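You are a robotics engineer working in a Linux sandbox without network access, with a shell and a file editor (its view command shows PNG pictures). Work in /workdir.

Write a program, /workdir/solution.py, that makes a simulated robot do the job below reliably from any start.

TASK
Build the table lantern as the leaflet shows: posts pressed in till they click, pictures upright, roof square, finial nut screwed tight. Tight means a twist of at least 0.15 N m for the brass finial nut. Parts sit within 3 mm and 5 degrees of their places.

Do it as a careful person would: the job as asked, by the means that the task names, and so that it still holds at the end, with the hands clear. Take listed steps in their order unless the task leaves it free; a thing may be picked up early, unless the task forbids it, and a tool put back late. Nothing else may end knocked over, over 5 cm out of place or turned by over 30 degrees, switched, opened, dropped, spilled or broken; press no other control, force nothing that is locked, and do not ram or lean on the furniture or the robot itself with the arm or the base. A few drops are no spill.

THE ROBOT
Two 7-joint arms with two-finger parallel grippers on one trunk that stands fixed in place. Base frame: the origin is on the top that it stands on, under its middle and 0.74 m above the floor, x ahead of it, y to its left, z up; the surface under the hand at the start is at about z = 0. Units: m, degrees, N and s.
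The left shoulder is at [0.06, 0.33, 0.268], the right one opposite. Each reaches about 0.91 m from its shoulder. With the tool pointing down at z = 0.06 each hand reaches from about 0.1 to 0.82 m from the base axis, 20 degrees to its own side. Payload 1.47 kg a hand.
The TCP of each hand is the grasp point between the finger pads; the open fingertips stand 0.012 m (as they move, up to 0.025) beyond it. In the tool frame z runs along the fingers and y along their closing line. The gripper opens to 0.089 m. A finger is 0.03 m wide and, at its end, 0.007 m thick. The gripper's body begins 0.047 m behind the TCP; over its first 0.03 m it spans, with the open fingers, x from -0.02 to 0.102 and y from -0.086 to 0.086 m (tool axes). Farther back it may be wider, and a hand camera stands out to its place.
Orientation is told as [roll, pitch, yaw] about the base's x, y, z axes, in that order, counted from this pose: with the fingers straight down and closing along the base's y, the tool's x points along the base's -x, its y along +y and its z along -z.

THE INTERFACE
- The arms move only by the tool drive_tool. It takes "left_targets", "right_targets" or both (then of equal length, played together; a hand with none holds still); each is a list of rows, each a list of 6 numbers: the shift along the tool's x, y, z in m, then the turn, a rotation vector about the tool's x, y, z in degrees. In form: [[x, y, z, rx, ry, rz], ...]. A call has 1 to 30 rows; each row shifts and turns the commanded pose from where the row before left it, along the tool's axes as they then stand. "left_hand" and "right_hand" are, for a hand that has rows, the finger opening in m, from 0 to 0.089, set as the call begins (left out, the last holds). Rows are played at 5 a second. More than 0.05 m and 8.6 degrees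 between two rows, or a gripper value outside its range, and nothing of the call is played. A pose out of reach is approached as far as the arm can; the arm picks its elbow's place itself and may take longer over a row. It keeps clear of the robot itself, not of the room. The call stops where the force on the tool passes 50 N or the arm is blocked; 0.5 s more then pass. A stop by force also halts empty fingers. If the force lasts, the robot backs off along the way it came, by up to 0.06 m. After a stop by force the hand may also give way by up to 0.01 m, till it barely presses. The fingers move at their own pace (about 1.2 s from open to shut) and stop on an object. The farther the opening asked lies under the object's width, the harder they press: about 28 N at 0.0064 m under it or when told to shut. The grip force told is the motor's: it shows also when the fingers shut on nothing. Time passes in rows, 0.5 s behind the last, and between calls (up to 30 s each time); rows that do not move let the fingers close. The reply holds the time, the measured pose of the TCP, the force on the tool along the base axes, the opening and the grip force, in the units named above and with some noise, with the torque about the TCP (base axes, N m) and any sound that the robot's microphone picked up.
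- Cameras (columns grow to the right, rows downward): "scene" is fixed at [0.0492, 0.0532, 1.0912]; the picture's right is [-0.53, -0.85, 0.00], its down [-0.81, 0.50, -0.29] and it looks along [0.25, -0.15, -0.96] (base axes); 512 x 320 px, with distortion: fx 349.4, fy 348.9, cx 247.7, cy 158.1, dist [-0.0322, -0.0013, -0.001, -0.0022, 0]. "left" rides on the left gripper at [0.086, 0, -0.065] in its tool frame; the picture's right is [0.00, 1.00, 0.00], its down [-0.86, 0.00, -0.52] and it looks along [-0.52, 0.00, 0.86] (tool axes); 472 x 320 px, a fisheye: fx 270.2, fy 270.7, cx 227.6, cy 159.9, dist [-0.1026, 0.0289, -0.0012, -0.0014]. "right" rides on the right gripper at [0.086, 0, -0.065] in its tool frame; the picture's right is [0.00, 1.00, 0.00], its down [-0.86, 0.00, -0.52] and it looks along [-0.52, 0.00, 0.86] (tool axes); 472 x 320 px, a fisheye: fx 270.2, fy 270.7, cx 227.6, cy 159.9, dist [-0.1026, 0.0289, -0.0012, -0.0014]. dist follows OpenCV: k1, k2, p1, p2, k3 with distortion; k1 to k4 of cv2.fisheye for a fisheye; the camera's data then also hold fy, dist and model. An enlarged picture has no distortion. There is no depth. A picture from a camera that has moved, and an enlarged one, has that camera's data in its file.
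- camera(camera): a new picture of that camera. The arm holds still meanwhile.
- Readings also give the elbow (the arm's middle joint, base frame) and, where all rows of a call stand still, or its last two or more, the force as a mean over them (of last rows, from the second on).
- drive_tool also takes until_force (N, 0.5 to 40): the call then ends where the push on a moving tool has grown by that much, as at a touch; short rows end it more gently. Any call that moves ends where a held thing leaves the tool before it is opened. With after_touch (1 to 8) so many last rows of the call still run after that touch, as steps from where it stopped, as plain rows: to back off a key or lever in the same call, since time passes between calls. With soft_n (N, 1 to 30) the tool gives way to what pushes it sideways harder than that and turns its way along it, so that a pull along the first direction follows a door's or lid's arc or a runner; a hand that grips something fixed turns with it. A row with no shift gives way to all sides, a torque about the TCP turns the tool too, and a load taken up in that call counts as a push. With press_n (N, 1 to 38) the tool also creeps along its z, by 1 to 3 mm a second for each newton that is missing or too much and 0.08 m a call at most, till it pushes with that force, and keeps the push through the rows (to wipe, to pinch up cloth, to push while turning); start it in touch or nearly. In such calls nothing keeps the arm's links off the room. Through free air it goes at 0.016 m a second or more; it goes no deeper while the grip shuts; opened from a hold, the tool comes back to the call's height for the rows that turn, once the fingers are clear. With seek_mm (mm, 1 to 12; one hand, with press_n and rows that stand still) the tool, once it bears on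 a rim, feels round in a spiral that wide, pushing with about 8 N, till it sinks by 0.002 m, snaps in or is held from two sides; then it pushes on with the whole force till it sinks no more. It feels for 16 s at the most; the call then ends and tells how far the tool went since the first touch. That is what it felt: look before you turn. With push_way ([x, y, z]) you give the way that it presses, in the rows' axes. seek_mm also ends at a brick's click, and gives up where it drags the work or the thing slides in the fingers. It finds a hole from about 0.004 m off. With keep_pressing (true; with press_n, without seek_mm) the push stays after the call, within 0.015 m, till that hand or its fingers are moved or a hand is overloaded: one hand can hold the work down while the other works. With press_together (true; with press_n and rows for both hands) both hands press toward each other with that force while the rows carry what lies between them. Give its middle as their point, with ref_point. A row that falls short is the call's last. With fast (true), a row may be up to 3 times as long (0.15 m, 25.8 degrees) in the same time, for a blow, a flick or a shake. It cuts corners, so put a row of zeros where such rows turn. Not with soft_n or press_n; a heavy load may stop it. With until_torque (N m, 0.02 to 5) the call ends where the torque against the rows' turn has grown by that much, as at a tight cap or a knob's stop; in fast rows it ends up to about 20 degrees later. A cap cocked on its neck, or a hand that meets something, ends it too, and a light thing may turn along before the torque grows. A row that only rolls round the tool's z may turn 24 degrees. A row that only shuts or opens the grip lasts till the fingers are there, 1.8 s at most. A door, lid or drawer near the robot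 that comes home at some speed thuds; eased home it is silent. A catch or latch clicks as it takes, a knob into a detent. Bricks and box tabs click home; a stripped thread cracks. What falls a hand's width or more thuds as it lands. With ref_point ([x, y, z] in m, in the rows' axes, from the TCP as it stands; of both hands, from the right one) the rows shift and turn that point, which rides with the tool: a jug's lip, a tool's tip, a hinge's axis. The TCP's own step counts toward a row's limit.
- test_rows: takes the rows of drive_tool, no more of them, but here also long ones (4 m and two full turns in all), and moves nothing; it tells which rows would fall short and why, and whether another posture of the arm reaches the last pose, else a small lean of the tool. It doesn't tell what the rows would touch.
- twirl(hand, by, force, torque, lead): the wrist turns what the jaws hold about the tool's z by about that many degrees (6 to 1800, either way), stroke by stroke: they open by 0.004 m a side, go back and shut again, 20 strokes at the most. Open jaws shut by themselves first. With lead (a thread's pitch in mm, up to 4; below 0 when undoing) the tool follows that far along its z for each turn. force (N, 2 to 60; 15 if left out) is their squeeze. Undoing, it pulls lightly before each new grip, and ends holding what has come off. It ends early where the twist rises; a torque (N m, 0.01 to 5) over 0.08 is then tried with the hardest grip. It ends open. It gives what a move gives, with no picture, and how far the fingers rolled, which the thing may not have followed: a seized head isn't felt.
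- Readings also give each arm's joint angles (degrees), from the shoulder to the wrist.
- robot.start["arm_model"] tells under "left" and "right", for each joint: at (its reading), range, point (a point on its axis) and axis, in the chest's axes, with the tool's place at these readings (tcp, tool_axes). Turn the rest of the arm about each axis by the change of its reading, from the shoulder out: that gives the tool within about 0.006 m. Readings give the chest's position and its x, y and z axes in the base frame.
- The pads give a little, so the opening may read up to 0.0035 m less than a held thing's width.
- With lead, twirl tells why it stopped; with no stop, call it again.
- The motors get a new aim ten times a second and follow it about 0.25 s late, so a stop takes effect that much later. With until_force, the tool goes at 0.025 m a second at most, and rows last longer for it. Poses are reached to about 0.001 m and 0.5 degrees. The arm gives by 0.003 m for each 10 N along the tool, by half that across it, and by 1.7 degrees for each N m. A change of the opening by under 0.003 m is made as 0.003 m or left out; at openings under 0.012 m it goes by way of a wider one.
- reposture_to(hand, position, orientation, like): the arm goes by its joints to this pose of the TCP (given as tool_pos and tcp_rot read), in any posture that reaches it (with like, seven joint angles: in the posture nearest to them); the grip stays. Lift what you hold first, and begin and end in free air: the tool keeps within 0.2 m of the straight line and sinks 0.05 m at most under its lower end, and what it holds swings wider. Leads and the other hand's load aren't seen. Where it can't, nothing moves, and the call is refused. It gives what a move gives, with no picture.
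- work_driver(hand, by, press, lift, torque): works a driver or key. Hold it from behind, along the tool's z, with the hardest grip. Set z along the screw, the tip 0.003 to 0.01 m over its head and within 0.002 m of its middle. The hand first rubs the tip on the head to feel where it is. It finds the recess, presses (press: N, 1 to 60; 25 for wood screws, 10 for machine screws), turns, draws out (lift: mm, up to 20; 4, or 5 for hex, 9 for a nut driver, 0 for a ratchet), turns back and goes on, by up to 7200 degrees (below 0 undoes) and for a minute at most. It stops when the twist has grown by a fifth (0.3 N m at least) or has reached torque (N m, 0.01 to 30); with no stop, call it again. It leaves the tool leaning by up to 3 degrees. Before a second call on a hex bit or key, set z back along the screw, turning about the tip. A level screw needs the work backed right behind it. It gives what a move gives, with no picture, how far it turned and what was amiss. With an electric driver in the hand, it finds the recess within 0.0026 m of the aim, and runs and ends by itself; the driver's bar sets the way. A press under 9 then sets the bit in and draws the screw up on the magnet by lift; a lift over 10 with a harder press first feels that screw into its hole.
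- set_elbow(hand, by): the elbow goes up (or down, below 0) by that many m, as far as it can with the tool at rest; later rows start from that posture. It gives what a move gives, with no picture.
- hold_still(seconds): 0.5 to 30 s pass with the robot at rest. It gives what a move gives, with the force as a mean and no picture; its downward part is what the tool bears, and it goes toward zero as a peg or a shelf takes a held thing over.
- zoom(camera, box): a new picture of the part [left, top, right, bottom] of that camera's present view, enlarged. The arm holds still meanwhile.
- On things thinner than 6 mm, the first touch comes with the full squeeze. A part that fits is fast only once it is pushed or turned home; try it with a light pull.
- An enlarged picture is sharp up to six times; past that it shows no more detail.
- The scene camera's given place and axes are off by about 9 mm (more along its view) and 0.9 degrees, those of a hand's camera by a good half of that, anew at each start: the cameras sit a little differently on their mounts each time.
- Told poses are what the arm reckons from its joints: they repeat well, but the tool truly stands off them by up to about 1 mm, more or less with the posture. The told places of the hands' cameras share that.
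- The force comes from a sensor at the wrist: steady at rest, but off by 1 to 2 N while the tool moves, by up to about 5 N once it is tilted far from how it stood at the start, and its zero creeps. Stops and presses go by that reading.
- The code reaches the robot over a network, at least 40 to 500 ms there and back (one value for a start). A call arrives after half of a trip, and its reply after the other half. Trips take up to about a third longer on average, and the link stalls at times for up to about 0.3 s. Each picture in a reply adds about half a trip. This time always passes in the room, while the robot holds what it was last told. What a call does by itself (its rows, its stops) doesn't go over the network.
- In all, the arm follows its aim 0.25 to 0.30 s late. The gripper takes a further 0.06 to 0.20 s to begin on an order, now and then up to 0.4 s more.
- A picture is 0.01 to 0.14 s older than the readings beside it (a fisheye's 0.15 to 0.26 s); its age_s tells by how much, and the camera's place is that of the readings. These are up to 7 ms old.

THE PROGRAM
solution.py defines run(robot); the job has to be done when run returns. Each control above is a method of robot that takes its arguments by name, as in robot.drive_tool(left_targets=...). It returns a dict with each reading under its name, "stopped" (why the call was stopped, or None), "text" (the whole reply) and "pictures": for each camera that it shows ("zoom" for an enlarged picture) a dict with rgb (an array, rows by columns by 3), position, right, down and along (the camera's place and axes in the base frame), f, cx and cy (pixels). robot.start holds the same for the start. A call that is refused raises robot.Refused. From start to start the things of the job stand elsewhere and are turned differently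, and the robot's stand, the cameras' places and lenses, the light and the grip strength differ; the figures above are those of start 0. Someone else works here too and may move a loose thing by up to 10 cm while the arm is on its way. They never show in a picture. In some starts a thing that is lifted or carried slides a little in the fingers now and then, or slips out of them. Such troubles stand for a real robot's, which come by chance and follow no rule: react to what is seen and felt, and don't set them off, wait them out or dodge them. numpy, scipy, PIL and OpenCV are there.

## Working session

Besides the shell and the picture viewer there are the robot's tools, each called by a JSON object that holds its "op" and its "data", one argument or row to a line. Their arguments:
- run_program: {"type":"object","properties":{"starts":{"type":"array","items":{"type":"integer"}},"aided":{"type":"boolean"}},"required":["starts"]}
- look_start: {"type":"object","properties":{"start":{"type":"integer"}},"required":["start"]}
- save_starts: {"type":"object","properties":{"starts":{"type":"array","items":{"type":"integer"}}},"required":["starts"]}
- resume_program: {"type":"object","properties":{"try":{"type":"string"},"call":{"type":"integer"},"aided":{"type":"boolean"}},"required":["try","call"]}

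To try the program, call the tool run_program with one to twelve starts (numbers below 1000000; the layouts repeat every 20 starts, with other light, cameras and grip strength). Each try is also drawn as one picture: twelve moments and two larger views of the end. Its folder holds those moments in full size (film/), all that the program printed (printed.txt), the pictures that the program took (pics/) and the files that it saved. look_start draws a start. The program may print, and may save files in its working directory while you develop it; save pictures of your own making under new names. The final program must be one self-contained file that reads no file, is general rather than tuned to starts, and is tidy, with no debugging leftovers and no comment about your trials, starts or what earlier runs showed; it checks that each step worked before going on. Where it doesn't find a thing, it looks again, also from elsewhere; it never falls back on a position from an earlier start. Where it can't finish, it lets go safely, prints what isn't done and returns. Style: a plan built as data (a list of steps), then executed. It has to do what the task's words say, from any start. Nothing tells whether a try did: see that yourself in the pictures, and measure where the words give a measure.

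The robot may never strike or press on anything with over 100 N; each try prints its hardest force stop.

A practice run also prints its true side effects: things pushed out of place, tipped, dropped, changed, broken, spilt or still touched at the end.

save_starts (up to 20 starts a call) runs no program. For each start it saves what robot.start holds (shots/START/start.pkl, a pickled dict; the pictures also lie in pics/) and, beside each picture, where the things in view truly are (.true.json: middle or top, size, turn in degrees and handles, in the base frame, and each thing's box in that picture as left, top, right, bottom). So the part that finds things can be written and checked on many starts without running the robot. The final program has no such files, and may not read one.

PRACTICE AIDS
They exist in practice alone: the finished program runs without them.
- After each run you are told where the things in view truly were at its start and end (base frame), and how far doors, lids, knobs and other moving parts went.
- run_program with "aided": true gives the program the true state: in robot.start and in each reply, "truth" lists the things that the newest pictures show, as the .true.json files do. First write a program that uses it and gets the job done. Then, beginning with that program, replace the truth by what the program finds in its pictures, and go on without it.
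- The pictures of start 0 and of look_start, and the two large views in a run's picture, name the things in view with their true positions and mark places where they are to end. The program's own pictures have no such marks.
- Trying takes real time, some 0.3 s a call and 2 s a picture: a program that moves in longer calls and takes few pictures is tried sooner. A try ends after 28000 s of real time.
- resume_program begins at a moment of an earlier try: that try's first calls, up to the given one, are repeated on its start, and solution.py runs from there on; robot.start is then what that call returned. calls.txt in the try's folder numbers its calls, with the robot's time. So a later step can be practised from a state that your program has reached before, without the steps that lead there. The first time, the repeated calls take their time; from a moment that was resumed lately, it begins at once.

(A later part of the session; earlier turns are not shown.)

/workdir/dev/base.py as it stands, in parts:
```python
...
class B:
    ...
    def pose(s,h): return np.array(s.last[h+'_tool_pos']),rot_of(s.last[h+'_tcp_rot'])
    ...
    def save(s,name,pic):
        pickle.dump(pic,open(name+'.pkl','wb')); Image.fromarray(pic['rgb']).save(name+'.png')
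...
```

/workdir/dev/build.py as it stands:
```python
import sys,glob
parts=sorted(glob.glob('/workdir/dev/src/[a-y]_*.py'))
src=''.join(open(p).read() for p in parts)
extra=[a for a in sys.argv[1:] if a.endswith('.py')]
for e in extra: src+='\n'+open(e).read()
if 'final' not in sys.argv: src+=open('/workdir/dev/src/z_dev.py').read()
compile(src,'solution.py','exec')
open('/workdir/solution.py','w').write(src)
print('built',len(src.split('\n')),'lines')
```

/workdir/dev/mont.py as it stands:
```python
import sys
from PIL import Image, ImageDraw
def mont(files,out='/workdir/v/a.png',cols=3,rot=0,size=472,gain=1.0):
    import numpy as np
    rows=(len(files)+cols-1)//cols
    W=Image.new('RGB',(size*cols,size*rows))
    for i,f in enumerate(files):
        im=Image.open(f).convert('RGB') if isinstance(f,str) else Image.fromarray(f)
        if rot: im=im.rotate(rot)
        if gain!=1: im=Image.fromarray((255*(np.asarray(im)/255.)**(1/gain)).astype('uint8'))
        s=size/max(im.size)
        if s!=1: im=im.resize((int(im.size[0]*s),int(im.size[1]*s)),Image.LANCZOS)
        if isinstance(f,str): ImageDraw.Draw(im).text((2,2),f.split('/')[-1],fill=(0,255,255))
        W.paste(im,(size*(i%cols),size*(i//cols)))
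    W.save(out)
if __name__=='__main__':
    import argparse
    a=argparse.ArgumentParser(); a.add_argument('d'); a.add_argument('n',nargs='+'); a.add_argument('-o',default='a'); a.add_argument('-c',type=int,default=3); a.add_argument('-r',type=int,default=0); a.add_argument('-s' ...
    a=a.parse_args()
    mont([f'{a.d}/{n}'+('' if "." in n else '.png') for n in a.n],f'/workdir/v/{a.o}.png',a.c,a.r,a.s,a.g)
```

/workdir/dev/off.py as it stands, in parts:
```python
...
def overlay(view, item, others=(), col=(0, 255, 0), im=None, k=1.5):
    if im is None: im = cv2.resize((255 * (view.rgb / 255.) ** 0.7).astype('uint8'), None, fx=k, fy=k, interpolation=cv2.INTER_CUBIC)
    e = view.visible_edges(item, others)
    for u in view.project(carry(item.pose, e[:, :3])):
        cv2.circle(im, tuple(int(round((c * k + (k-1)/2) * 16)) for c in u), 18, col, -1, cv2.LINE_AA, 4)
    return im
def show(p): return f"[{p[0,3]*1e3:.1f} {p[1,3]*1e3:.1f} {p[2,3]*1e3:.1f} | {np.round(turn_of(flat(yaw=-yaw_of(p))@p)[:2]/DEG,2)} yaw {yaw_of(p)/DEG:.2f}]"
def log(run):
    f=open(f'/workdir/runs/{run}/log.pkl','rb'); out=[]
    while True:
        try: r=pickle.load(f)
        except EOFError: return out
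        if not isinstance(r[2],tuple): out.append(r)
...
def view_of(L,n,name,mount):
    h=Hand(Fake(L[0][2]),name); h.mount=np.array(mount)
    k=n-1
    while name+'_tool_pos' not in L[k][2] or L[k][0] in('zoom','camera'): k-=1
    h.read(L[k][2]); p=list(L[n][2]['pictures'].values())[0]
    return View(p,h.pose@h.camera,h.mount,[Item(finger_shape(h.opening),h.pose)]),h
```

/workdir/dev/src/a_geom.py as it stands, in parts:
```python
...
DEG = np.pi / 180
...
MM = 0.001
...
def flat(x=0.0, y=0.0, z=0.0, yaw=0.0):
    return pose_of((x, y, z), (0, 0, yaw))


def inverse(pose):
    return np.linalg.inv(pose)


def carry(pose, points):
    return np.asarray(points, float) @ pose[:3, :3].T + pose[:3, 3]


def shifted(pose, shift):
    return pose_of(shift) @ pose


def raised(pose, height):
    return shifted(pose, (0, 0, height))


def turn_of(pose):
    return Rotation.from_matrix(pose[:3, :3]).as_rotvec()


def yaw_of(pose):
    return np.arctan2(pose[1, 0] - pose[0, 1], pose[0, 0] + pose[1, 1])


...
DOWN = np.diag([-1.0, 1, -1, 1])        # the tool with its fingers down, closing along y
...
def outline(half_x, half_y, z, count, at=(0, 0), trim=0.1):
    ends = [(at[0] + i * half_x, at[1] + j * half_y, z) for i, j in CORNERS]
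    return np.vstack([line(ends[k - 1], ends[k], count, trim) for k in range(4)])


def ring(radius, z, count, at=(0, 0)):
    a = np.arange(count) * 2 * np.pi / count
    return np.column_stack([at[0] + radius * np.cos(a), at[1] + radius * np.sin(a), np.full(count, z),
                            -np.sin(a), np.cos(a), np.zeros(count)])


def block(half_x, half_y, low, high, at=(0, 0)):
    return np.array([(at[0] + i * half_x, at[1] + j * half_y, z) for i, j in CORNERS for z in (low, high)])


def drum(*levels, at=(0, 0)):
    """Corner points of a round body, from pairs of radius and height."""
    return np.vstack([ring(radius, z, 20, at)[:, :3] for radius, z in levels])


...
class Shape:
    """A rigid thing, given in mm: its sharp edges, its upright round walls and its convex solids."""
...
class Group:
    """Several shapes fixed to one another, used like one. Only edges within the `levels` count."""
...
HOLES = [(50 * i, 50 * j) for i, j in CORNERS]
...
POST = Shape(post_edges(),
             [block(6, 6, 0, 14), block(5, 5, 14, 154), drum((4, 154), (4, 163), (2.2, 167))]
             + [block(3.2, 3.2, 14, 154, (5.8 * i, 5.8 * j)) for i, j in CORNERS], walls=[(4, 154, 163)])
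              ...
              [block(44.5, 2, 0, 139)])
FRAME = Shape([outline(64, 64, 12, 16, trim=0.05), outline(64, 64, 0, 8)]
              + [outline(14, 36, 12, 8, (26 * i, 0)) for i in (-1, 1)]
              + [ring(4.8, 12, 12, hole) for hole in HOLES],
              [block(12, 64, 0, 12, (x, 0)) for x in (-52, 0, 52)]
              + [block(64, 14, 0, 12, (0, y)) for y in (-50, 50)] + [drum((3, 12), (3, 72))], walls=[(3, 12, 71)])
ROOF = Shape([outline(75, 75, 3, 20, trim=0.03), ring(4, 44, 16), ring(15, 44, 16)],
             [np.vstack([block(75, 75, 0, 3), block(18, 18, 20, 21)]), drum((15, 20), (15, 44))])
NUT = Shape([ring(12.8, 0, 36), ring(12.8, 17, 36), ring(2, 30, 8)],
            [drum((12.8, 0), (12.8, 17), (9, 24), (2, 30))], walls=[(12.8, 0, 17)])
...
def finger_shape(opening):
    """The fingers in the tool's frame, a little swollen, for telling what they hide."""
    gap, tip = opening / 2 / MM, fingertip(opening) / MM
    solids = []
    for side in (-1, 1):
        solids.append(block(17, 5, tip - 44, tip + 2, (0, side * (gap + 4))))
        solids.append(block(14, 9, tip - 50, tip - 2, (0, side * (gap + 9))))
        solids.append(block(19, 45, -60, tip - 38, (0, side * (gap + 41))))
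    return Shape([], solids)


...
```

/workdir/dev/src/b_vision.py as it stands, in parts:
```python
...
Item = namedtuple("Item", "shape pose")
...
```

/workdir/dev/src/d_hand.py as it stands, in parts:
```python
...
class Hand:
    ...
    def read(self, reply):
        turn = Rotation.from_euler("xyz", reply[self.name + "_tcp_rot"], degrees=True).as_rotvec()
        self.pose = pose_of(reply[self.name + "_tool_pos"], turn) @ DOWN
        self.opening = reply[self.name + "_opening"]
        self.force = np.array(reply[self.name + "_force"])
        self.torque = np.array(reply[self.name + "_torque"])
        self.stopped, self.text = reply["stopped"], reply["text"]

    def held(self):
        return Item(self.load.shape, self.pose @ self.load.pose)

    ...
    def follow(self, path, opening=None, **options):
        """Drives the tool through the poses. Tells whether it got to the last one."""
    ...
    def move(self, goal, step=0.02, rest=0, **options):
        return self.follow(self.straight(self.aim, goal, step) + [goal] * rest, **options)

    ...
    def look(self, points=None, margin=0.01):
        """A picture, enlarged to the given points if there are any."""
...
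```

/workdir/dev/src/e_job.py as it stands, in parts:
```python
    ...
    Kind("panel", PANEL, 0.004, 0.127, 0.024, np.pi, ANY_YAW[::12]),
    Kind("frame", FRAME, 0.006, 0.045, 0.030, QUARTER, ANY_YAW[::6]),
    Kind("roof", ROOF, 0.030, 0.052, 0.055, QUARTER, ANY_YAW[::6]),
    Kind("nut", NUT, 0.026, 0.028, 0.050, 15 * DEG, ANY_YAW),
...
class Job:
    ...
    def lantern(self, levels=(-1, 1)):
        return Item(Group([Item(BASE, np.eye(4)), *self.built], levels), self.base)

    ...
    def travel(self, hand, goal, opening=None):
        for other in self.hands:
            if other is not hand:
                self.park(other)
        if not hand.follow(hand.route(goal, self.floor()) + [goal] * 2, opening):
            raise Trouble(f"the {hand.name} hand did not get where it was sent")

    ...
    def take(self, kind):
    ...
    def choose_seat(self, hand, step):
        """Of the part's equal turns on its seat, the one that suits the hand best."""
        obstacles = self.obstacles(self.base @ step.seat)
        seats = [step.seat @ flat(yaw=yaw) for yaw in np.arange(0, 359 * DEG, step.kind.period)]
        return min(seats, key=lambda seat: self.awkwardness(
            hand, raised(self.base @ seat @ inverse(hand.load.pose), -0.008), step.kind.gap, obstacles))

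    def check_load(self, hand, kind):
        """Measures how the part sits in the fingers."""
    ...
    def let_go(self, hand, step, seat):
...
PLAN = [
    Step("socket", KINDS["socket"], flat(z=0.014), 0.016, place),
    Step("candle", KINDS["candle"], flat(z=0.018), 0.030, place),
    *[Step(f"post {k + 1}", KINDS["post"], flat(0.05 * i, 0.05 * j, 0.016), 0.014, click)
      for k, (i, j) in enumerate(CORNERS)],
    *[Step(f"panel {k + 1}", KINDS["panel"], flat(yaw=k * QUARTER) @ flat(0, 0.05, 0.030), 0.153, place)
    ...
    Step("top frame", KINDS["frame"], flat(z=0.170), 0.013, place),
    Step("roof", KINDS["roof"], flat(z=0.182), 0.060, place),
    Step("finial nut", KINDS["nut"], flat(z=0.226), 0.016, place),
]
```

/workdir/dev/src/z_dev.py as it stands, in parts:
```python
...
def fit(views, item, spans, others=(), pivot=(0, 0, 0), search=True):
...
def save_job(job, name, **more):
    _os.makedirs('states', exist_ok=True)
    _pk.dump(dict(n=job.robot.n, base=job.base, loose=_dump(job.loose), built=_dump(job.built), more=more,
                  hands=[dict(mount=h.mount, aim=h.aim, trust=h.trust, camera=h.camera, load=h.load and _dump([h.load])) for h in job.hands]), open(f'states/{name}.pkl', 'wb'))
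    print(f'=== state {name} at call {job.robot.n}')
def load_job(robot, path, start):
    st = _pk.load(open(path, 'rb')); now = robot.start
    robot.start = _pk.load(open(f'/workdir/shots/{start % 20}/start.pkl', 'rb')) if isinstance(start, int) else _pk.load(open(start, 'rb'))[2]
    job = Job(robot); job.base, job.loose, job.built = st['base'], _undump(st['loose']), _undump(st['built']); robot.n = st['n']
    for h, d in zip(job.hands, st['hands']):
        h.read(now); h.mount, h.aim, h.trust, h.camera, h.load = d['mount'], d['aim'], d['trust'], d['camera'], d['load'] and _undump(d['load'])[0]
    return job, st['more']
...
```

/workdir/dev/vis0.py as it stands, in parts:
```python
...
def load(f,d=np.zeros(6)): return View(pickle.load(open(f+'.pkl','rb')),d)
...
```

View /workdir/v/a.png

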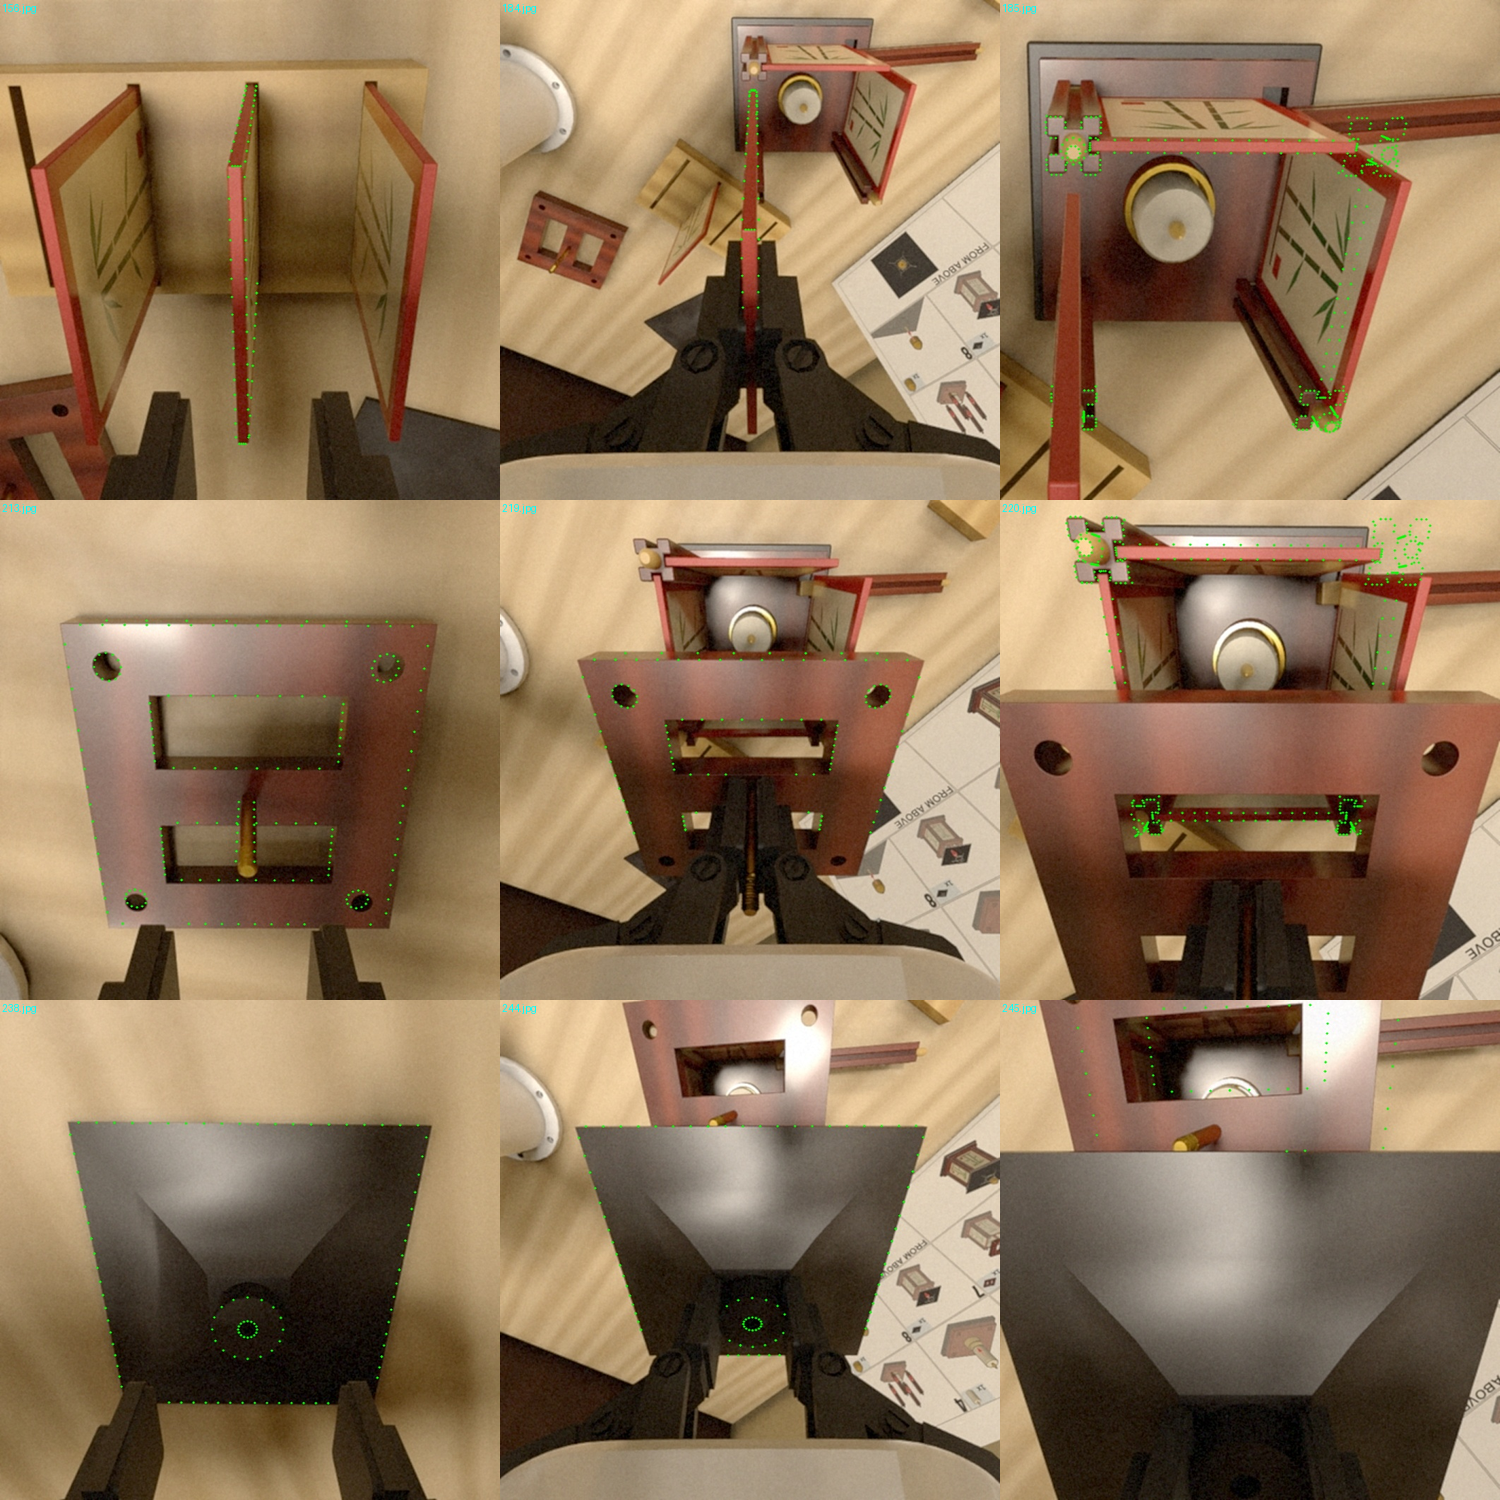

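```bash
cd /workdir && grep -E "^  #(63|64|65|66|106|107|108|125|126|127|80|81|82|83) " runs/009_start0/printed.txt | cut -c1-210; python3 - <<'EOF'
exec(open('/workdir/dev/off.py').read())
L=log('009_start0'); st=pickle.load(open('/workdir/runs/009_start0/states/cal.pkl','rb')); m=st['hands'][1]['mount']
v,h=view_of(L,213,'right',m)
top=Shape([outline(64, 64, 12, 16, trim=0.05)]+ [outline(14, 36, 12, 8, (26 * i, 0)) for i in (-1, 1)]+ [ring(4.8, 12, 12, hole) for hole in HOLES],[s/MM for s in FRAME.solids])
f=fit([v],Item(top,flat(.1914,-.4884,0,-171*DEG)),{0:.004,1:.004,2:.008,5:2*DEG}); print(show(f.pose),f.score)
im=overlay(v,Item(top,f.pose),k=2.5)
for z in (0,):
    S=Shape([outline(64,64,0,30),outline(14,36,0,12,(26,0)),outline(14,36,0,12,(-26,0)),ring(3,72,12)],[block(1,1,0,1)])
    p=f.pose.copy(); p[2,3]=z; im=overlay(v,Item(S,p),col=(0,255,255),im=im,k=2.5)
from PIL import Image; Image.fromarray(im).save('v/a.png')
v,h=view_of(L,238,'right',m)
f=fit([v],Item(ROOF,flat(.4562,-.536,0,-108.8*DEG)),{0:.004,1:.004,2:.008,5:2*DEG}); print(show(f.pose),f.score)
EOF
```

```text
  #63 133s drive l8 press_n=30 p=[383.1,-126.1,137.3] r=[-0.3,0.7,127.9] F=[-3.4,9.4,29.5] T=[0.22,0.2,-0.05] o=17.9 g=27.8 heard: snap
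  #64 134s drive l3  p=[383.0,-125.8,137.3] r=[-0.2,0.9,127.9] F=[-1.0,5.4,17.1] T=[-0.05,-0.17,-0.04] o=17.9 g=27.4 
  #65 137s drive l2 left_hand=0.04 p=[382.8,-125.7,137.6] r=[-0.2,1.0,127.8] F=[-0.1,0.5,1.0] T=[-0.06,-0.02,0.01] o=40.2 g=0.1 
  #66 139s drive l7  p=[382.0,-125.0,239.9] r=[0.1,0.1,127.8] F=[0.3,0.3,-0.4] T=[-0.06,0.04,0.0] o=40.2 g=0.1 
  #80 162s drive l3 press_n=6 p=[320.6,-45.8,164.7] r=[0.2,0.1,38.2] F=[-0.7,2.1,6.0] T=[0.08,0.16,-0.01] o=17.9 g=27.8 
  #81 179s drive l5 press_n=10 seek_mm=4 p=[320.9,-45.6,162.3] r=[-1.0,0.3,37.6] F=[0.3,-2.5,7.6] T=[-0.39,-0.04,0.0] o=17.9 g=27.5 the left tool went since the first touch: [0.0001,-0.0001,-0.0023]
  #82 180s drive l4 until_force=6 p=[321.1,-46.0,161.4] r=[-0.9,0.5,37.8] F=[0.0,-0.1,-0.4] T=[0.01,0.01,-0.01] o=17.9 g=27.3 stopped in row 3 (left hand): FORCE
  #83 181s drive l3 press_n=6 p=[321.9,-46.8,161.1] r=[-1.1,0.6,37.8] F=[-0.8,0.9,6.4] T=[0.04,0.1,0.01] o=17.9 g=27.9 
  #106 253s drive l8 press_n=30 p=[241.6,-106.4,137.1] r=[-0.2,-0.1,38.3] F=[-7.4,12.9,29.7] T=[0.3,0.25,0.08] o=17.9 g=28.3 heard: snap
  #107 254s drive l3  p=[241.6,-106.3,137.1] r=[-0.2,-0.1,38.3] F=[-4.2,4.6,13.8] T=[0.1,0.14,0.06] o=17.9 g=28.3 
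  #108 256s drive l2 left_hand=0.04 p=[241.5,-106.3,137.4] r=[-0.2,-0.1,38.3] F=[0.2,0.2,0.9] T=[-0.02,0.02,0.0] o=40.2 g=0.0 
  #125 291s drive l8 press_n=30 p=[303.1,-187.7,137.4] r=[0.8,-0.3,38.0] F=[-6.2,13.2,29.1] T=[0.67,0.47,0.04] o=17.9 g=28.0 heard: snap
  #126 293s drive l3  p=[302.7,-187.2,137.3] r=[0.5,-0.4,38.1] F=[-4.7,10.3,17.4] T=[0.31,0.25,0.04] o=17.9 g=27.9 
  #127 295s drive l2 left_hand=0.04 p=[302.0,-186.4,137.4] r=[0.1,-0.3,38.1] F=[0.1,-0.2,0.7] T=[0.01,0.01,0.0] o=40.2 g=0.1 
[192.6 -489.2 4.7 | [0. 0.] yaw -170.79] 0.9940828402366864
[456.9 -535.8 1.5 | [0. 0.] yaw -108.94] 0.9902912621359223
```

View /workdir/v/a.png

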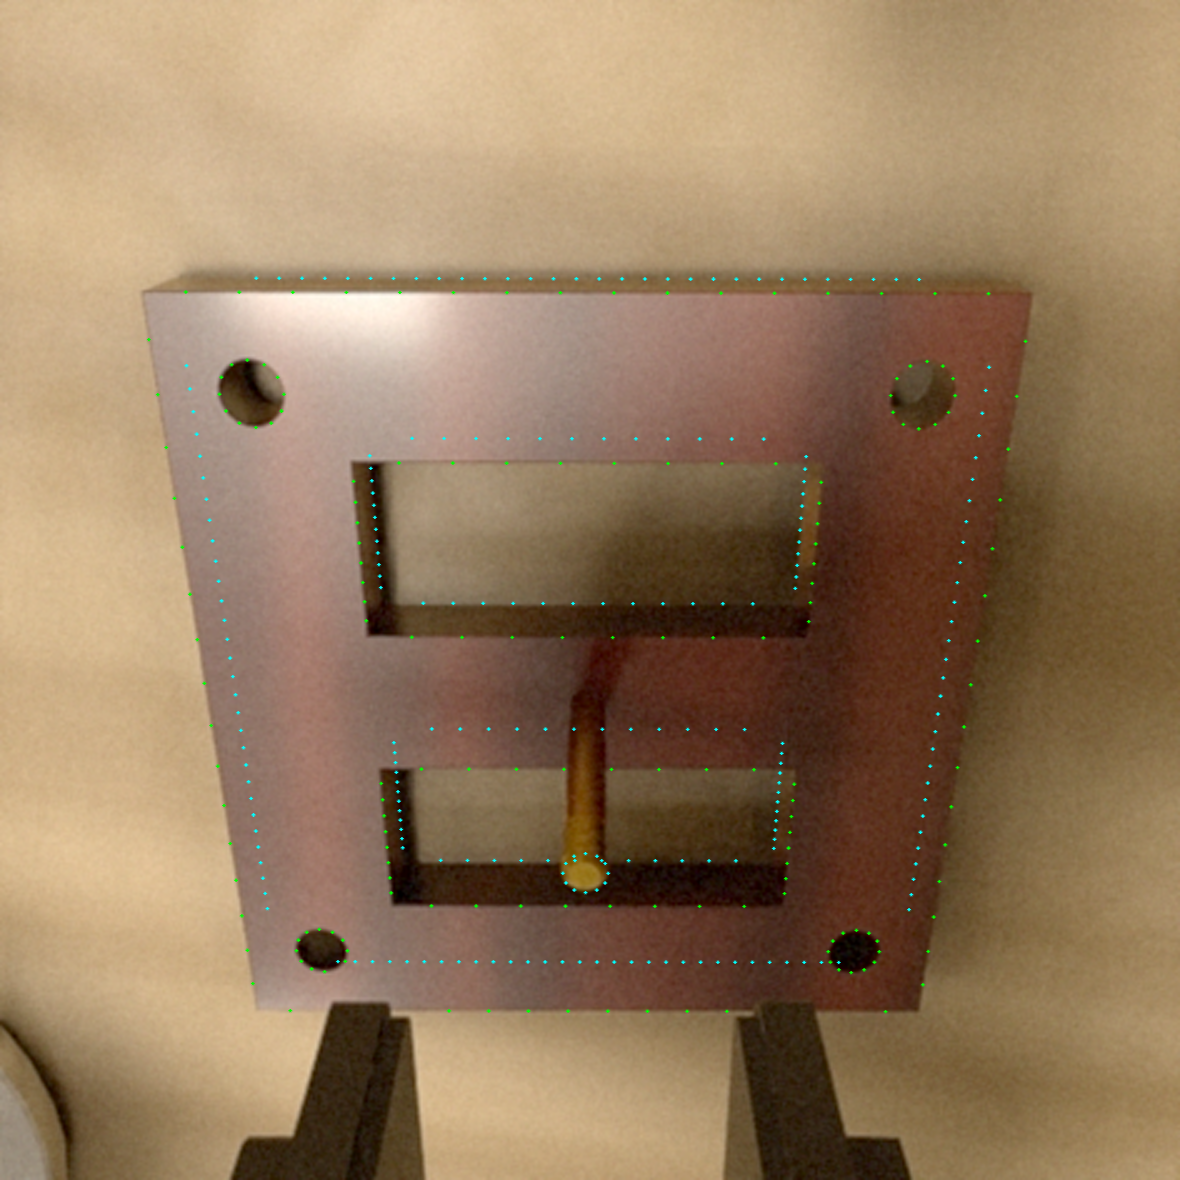

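```bash
cd /workdir && python3 - <<'EOF'
p='dev/src/a_geom.py'; s=open(p).read()
a=s.index('FRAME = Shape'); b=s.index('NUT = Shape')
s=s[:a]+'''FRAME = Shape([outline(64, 64, 16, 16, trim=0.05), outline(64, 64, 0, 8), ring(2.7, 72, 12)]
              + [outline(14, 36, 16, 8, (26 * i, 0)) for i in (-1, 1)]
              + [ring(4.8, 16, 12, hole) for hole in HOLES],
              [block(12, 64, 0, 16, (x, 0)) for x in (-52, 0, 52)]
              + [block(64, 14, 0, 16, (0, y)) for y in (-50, 50)] + [drum((3, 16), (3, 72))], walls=[(3, 16, 71)])
ROOF = Shape([outline(75, 75, 4, 20, trim=0.03), ring(4, 44, 16), ring(15, 44, 16)],
             [np.vstack([block(75, 75, 0, 4), block(18, 18, 27, 28)]), drum((15, 28), (15, 44))])
'''+s[b:]
s=s.replace('''    return Shape([], solids)
''','''    return Shape([], solids + [block(37, 60, -120, -44)])
''')
open(p,'w').write(s)
p='dev/src/e_job.py'; s=open(p).read()
s=s.replace('FRAME, 0.006, 0.045','FRAME, 0.006, 0.047').replace('flat(z=0.182), 0.060','flat(z=0.186), 0.056').replace('flat(z=0.226), 0.016','flat(z=0.230), 0.012').replace('ROOF, 0.030, 0.052','ROOF, 0.030, 0.054')
open(p,'w').write(s)
EOF
cat > dev/m3.py <<'EOF'
def run(robot):
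    job,_=load_job(robot,'/workdir/runs/009_start0/states/s2.pkl',0)
    rng=np.random.default_rng(0)
    for step in PLAN[3:5]:
        h=job.take(step.kind); seat=job.choose_seat(h,step)
        job.travel(h,raised(job.base@seat@inverse(h.load.pose),0.014+0.025))
        kin=h.load; job.check_load(h,step.kind); h.load=kin
        v=h.look(carry(job.base,block(.068,.068,.03,.03)),0.005)
        f=fit([v],job.lantern((0.01,0.05)),{0:5*MM,1:5*MM,5:2*DEG},job.loose+[h.held()],(0,0,.03)); job.base=f.pose
        def foot():
            v=h.look(np.vstack([carry(job.base@seat,block(.02,.02,.014,.014)),carry(h.held().pose,block(.01,.01,0,.03))]),0.005)
            yaw=yaw_of(inverse(h.load.pose)@DOWN)
            g=fit([v],Item(Group([Item(POST,flat(yaw=-yaw))],(-1,.05)),h.held().pose@flat(yaw=yaw)),{0:2*MM,1:2*MM})
            hole=Shape([outline(6.3,6.3,14,8,trim=.15)],[block(6,6,0,13)])
            g=fit([v],Item(hole,flat(*(job.base@seat)[:3,3],yaw_of(h.pose@DOWN))),{0:2*MM,1:2*MM},[h.held()])
        foot()
        goal=job.base@seat@inverse(h.load.pose)
        def off(): return (inverse(goal@DOWN)@np.r_[h.held().pose[:3,3]-(job.base@seat)[:3,3],0])[:3]
        def rep(w): print('   ',w,np.round(off()*1e3,2),np.round(turn_of(inverse(goal)@h.pose)/DEG,2))
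        h.move(raised(goal,0.017),0.01); rep('above')
        for k in range(5):
            d=(goal@DOWN)[:3,:3]@(off()*[1,1,0]); h.follow([shifted(h.aim,-d)]); rep('corrected')
        for k in range(12):
            want=rng.uniform(-1.1,1.1,2)*MM if k else np.zeros(2)
            at=shifted(goal,(goal@DOWN)[:3,:3]@[*want,0])
            h.move(raised(at,0.0165),0.01); a=off()
            h.move(raised(at,0.009),0.0025,until_force=3); print('    TAP want',np.round(want*1e3,1),'above',np.round(a*1e3,1),'end',np.round(off()*1e3,1),'IN' if off()[2]<0.0115 else 'rim')
            if off()[2]<0.0115: good=h.pose; h.move(raised(h.aim,0.007))
        for k in range(8):
            at=shifted(good,np.r_[rng.normal(0,.3*MM,2),0]); at[2,3]=goal[2,3]
            h.move(raised(at,0.0165),0.01); h.move(raised(at,-0.003),0.004,until_force=4); rep('down')
            if off()[2]<0.004: break
        for n in (10,14,18,22,26):
            h.follow([h.aim]*3,press_n=n); rep(f'press {n}')
            if 'snap' in h.text: break
        job.let_go(h,step,seat)
    save_job(job,'s4')
EOF
python3 dev/build.py dev/m3.py; sed -i 's/^    a=argparse/    a=argparse/' dev/mont.py; sed -n '66,68p' runs/009_start0/calls.txt
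```

```text
built 928 lines
66 138.9 s drive_tool
67 139.2 s zoom
68 139.8 s test_rows
```

{"op": "resume_program", "data": {
  "try": "009_start0",
  "call": 67
}}

```text
start 0: the program ran to its end; ended at 294 s after 120 calls; force stops 0; side effects: none; picture: runs/010_start0/film.png
truly, at the start (base frame, m): lantern base middle [0.31, -0.115, 0.015], turned -53.0 degrees; painted panel middle [0.257, -0.303, 0.076], turned -92.0 degrees; painted panel middle [0.301, -0.304, 0.076], turned -92.0 degrees; painted panel middle [0.349, -0.306, 0.076], turned -92.0 degrees; painted panel middle [0.397, -0.307, 0.076], turned -92.0 degrees; brass candle socket middle [0.498, -0.036, 0.017], turned 4.0 degrees; battery candle middle [0.488, 0.114, 0.04], turned -23.0 degrees; lantern top frame middle [0.193, -0.49, 0.036], turned -171.0 degrees; lantern roof middle [0.457, -0.538, 0.022], turned -109.0 degrees; lantern post middle [0.37, 0.244, 0.092], turned -79.0 degrees; lantern post middle [0.379, 0.195, 0.092], turned -79.0 degrees; lantern post middle [0.389, 0.146, 0.092], turned -79.0 degrees; lantern post middle [0.399, 0.097, 0.092], turned -79.0 degrees; brass finial nut middle [0.212, 0.21, 0.015], turned -138.0 degrees; panel holder middle [0.327, -0.305, 0.015], turned -92.0 degrees; leaflet middle [0.654, -0.1, 0.133], turned -90.0 degrees
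truly, at the end (base frame, m): lantern base middle [0.31, -0.115, 0.015], turned -53.0 degrees; painted panel middle [0.257, -0.303, 0.076], turned -92.0 degrees; painted panel middle [0.301, -0.304, 0.076], turned -92.0 degrees; painted panel middle [0.349, -0.306, 0.076], turned -92.0 degrees; painted panel middle [0.397, -0.307, 0.076], turned -92.0 degrees; brass candle socket middle [0.309, -0.116, 0.031], turned 23.0 degrees; battery candle middle [0.308, -0.116, 0.059], turned -97.0 degrees; lantern top frame middle [0.193, -0.49, 0.036], turned -171.0 degrees; lantern roof middle [0.457, -0.538, 0.022], turned -109.0 degrees; lantern post middle [0.24, -0.106, 0.1], turned -143.0 degrees; lantern post middle [0.379, 0.195, 0.092], turned -79.0 degrees; lantern post middle [0.32, -0.045, 0.1], turned -142.0 degrees; lantern post middle [0.381, -0.124, 0.1], turned -52.0 degrees; brass finial nut middle [0.212, 0.21, 0.015], turned -138.0 degrees; panel holder middle [0.327, -0.305, 0.015], turned -92.0 degrees; post holder middle [0.384, 0.171, 0.011], turned -79.0 degrees
.9,-106.4,167.6] r=[-0.1,0.1,37.5] F=[-0.4,0.1,-0.3] T=[-0.01,-0.05,0.01] o=17.9 g=27.8 
  #172 275s drive l4 until_force=3 p=[241.9,-106.4,159.7] r=[0.0,0.1,37.6] F=[-0.1,0.6,-0.3] T=[-0.09,0.0,0.01] o=17.9 g=27.8 
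    TAP want [ 0.2 -0.4] above [-0.7 -0.6 17.1] end [-0.7 -0.4  9.2] IN
  #173 276s drive l1  p=[241.8,-105.8,166.6] r=[-0.1,0.1,37.6] F=[-0.2,-0.1,-0.4] T=[0.01,-0.02,0.01] o=17.9 g=27.9 
  #174 276s drive l1  p=[241.8,-106.0,167.6] r=[-0.1,0.1,37.6] F=[0.0,0.1,0.0] T=[-0.02,0.01,0.01] o=17.9 g=27.7 
  #175 278s drive l4 until_force=3 p=[241.9,-106.0,160.2] r=[0.0,0.1,37.6] F=[0.0,0.0,0.0] T=[-0.02,0.01,0.02] o=17.9 g=27.8 
    TAP want [ 0.2 -0.4] above [-0.6 -0.3 17.1] end [-0.5 -0.1  9.7] IN
  #176 279s drive l1  p=[241.5,-105.5,166.4] r=[0.0,0.1,37.6] F=[-0.2,-0.1,-0.2] T=[0.01,-0.04,0.01] o=17.9 g=28.1 
  #177 280s drive l1  p=[241.2,-105.2,167.3] r=[-0.1,0.1,37.6] F=[-0.2,-0.1,-0.1] T=[0.01,-0.02,0.01] o=17.9 g=28.0 
  #178 281s drive l4 until_force=3 p=[241.6,-105.8,159.1] r=[0.0,0.1,37.6] F=[-0.4,-0.3,-0.2] T=[0.03,-0.05,0.01] o=17.9 g=27.8 
    TAP want [-0.2  0.9] above [-0.6  0.7 16.8] end [-0.6  0.2  8.6] IN
  #179 282s drive l1  p=[241.2,-105.3,166.9] r=[-0.1,0.1,37.6] F=[0.1,0.0,0.0] T=[-0.01,0.03,0.0] o=17.9 g=27.6 
  #180 283s drive l1  p=[241.2,-105.4,166.7] r=[0.0,0.1,37.6] F=[-0.1,0.0,-0.1] T=[0.0,0.0,0.01] o=17.9 g=28.0 
  #181 285s drive l5 until_force=4 p=[241.9,-105.1,154.4] r=[-0.1,0.1,37.6] F=[0.0,-0.3,0.7] T=[0.01,-0.01,0.02] o=17.9 g=28.2 stopped in row 5 (left hand): FORCE
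    down [0.05 0.38 3.9 ] [0.1  0.1  0.21]
  #182 286s drive l3 press_n=10 p=[242.5,-106.6,154.3] r=[0.1,0.0,37.6] F=[-0.9,2.2,10.6] T=[0.28,0.17,0.03] o=17.9 g=28.0 
    press 10 [-0.16 -0.7   3.8 ] [-0.1  -0.    0.21]
  #183 288s drive l3 press_n=14 p=[242.8,-106.9,154.1] r=[0.1,0.1,37.6] F=[-1.5,2.7,13.6] T=[0.38,0.21,0.02] o=17.9 g=28.4 
    press 14 [-0.34 -1.12  3.6 ] [-0.1   0.1   0.21]
  #184 289s drive l3 press_n=18 p=[242.4,-106.3,152.6] r=[0.0,0.1,37.5] F=[-3.3,7.1,17.9] T=[0.27,0.18,0.02] o=17.9 g=27.7 heard: snap
    press 18 [-0.29 -0.64  2.1 ] [-0.    0.1   0.31]
  #185 291s drive l2 left_hand=0.04 p=[242.1,-105.2,152.6] r=[0.0,0.1,37.6] F=[0.1,-0.1,0.4] T=[0.01,0.02,0.01] o=40.2 g=0.0 
  #186 294s drive l7  p=[241.6,-104.7,255.9] r=[0.0,0.1,37.6] F=[0.1,-0.1,0.3] T=[0.0,0.02,0.02] o=40.2 g=0.1 
    fit 187 POST [241.7 -105.9 18.0 | [0. 0.] yaw -141.9] d=[ 0.4 -0.   2. ] [0.  0.  0.3] score 0.80 n 107
=== state s4 at call 187
cpu 4
```

```bash
cd /workdir; grep -v "^  #" runs/010_start0/printed.txt | cut -c1-170; grep "press_n" runs/010_start0/printed.txt | cut -c1-170 | head -3; ls runs/010_start0/fits
```

```text
    fit 70 POST [390.2 147.6 8.0 | [0. 0.] yaw -78.7] d=[-1.4  1.5  0. ] [0.  0.  0.3] score 0.72 n 113
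    load offset [0.6 0.3 0. ]
    fit 76 POST [320.2 -44.4 55.3 | [-0.   0.5] yaw 38.1] d=[ 1.7 -0.8  7.7] [-0.   0.7 -0. ] score 0.95 n 59
    in hand: foot moved [-0.1 -0.8  0.3] [-0.   0.7  0. ]
    fit 77 BASE+SOCK+CAND+POST [312.3 -115.3 0.0 | [0. 0.] yaw -52.0] d=[1.3 0.9 0. ] [0.  0.  0.2] score 0.80 n 191
    fit 78 POST [320.0 -43.8 55.6 | [ 0.  -0.2] yaw 38.1] d=[ 0.3 -0.3  0. ] [-0. -0. -0.] score 0.96 n 24
    fit 78 ? [321.4 -44.8 16.0 | [0. 0.] yaw 38.1] d=[ 0.5 -0.   0. ] [ 0.  0. -0.] score 0.96 n 23
    above [ 1.63  0.28 17.6 ] [-0.1  -0.2  -0.09]
    corrected [-0.89 -0.26 17.4 ] [-0.   -0.2  -0.09]
    corrected [ 5.70e-01 -1.00e-02  1.73e+01] [-0.   -0.2  -0.09]
    corrected [-0.6  -0.37 18.4 ] [-0.   -0.2  -0.09]
    corrected [ 0.26  0.05 18.1 ] [-0.   -0.1  -0.09]
    corrected [ 0.13  0.08 17.8 ] [-0.   -0.2  -0.09]
    TAP want [0. 0.] above [ 1.3  0.7 17.6] end [0.8 0.  9.4] IN
    TAP want [ 0.3 -0.5] above [ 1.4 -0.8 17.3] end [ 1.1 -0.4  9.3] IN
    TAP want [-1.  -1.1] above [ 0.2 -0.8 17.2] end [ 0.3 -0.5  9.3] IN
    TAP want [0.7 0.9] above [ 1.5  1.2 16.9] end [1.1 0.3 8.8] IN
    TAP want [0.2 0.5] above [ 1.4  0.5 17. ] end [1.3 0.1 8.8] IN
    TAP want [0.1 1. ] above [ 1.4  0.6 16.8] end [1.1 0.7 8.8] IN
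    TAP want [ 0.7 -1.1] above [ 2.  -0.9 17.2] end [ 1.8 -0.5 12. ] rim
    TAP want [ 0.8 -1. ] above [ 1.2 -1.8 16.4] end [ 1.1 -0.3 11.4] IN
    TAP want [ 0.5 -0.7] above [ 0.  -1.  16.8] end [ 0.2 -0.4 12.1] rim
    TAP want [0.8 0.1] above [-0.5 -0.5 16.7] end [ 1.  -0.3  9.4] IN
    TAP want [-0.4 -0.2] above [-0.2 -0.1 16.7] end [-0.4  0.   9. ] IN
    TAP want [-1.  -0.8] above [-1.7 -0.2 16.6] end [-1.1 -0.3  8.7] IN
    down [-1.14 -0.44  1.6 ] [-0.1   0.2   0.01]
    press 10 [-0.99 -0.41  1.4 ] [-0.3   0.1   0.01]
    press 14 [-1.23 -1.14  1.  ] [-0.4   0.1   0.01]
    press 18 [-0.73 -0.66 -0.2 ] [-0.2   0.2   0.01]
    fit 126 POST [321.8 -44.3 16.3 | [0. 0.] yaw -141.4] d=[-1.2 -0.1  0.3] [0.  0.  0.6] score 0.92 n 107
    fit 129 POST [370.2 245.6 8.0 | [0. 0.] yaw -78.6] d=[-1.5  0.5  0. ] [0.  0.  0.4] score 0.80 n 95
    load offset [-0.   0.2  0.5]
    fit 135 POST [241.3 -108.3 54.0 | [-0.1  0.5] yaw 38.0] d=[-0.  -0.9  5.9] [-0.   0.4 -0. ] score 0.85 n 71
    in hand: foot moved [ 0.9 -0.9  2.1] [0.  0.4 0. ]
    fit 136 BASE+SOCK+CAND+POST [312.2 -114.6 0.0 | [0. 0.] yaw -52.2] d=[-0.6  0.4  0. ] [ 0.   0.  -0.2] score 0.78 n 166
    fit 137 POST [240.6 -107.8 56.1 | [-0.1  0.1] yaw 38.0] d=[-1.2 -0.1  0. ] [-0.  0. -0.] score 0.96 n 24
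    fit 137 ? [242.0 -105.8 16.0 | [0. 0.] yaw 38.0] d=[-0.1 -0.1  0. ] [0. 0. 0.] score 0.91 n 23
    above [-0.14 -0.12 18.3 ] [-0.    0.1   0.21]
    corrected [-0.14 -0.36 18.6 ] [0.1  0.1  0.21]
    corrected [-0.5   0.81 18.1 ] [0.1  0.1  0.21]
    corrected [ 0.06 -0.02 18.1 ] [-0.    0.1   0.21]
    corrected [-0.1  0.1 18.1] [-0.    0.1   0.21]
    corrected [-0.1  0.1 18.1] [-0.    0.1   0.21]
    TAP want [0. 0.] above [-0.   0.  18.1] end [-0.7 -0.2 10.2] IN
    TAP want [ 0.3 -0.3] above [-0.5  0.5 17.5] end [-0.3 -0.2 10.2] IN
    TAP want [1.1 1.1] above [ 1.   0.4 17.9] end [ 0.2  0.8 10.1] IN
    TAP want [0.4 0.3] above [-0.3  0.5 17.9] end [-0.2  0.3  9.6] IN
    TAP want [ 0.4 -0.2] above [ 0.4 -0.1 17.8] end [ 0.5 -0.3 10.1] IN
    TAP want [-0.8  0.5] above [-1.2  0.1 18. ] end [-1.2  0.5  9.5] IN
    TAP want [ 0.1 -0.4] above [-0.7 -0.5 16.7] end [-0.5 -0.1  9.6] IN
    TAP want [-0.   0.9] above [-1.   0.6 16.9] end [-0.9  0.6  9.2] IN
    TAP want [ 1.  -0.3] above [-0.  -0.1 17.1] end [ 0.4 -0.1  9.4] IN
    TAP want [ 0.2 -0.4] above [-0.7 -0.6 17.1] end [-0.7 -0.4  9.2] IN
    TAP want [ 0.2 -0.4] above [-0.6 -0.3 17.1] end [-0.5 -0.1  9.7] IN
    TAP want [-0.2  0.9] above [-0.6  0.7 16.8] end [-0.6  0.2  8.6] IN
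    down [0.05 0.38 3.9 ] [0.1  0.1  0.21]
    press 10 [-0.16 -0.7   3.8 ] [-0.1  -0.    0.21]
    press 14 [-0.34 -1.12  3.6 ] [-0.1   0.1   0.21]
    press 18 [-0.29 -0.64  2.1 ] [-0.    0.1   0.31]
    fit 187 POST [241.7 -105.9 18.0 | [0. 0.] yaw -141.9] d=[ 0.4 -0.   2. ] [0.  0.  0.3] score 0.80 n 107
=== state s4 at call 187
cpu 4
  #121 208s drive l3 press_n=10 p=[321.5,-46.1,151.4] r=[0.3,0.1,38.0] F=[-0.8,2.4,9.2] T=[0.23,0.16,0.0] o=17.9 g=28.3 
  #122 209s drive l3 press_n=14 p=[321.9,-47.0,151.0] r=[0.4,0.1,38.0] F=[-1.6,3.6,14.5] T=[0.34,0.2,-0.01] o=17.9 g=28.0 
  #123 210s drive l3 press_n=18 p=[321.9,-45.8,149.8] r=[0.2,0.2,38.0] F=[-3.2,6.7,17.2] T=[0.27,0.27,-0.03] o=17.9 g=27.8 heard: snap
126.jpg
129.jpg
135.jpg
136.jpg
137.jpg
137_11.jpg
187.jpg
70.jpg
76.jpg
77.jpg
78.jpg
78_5.jpg
```

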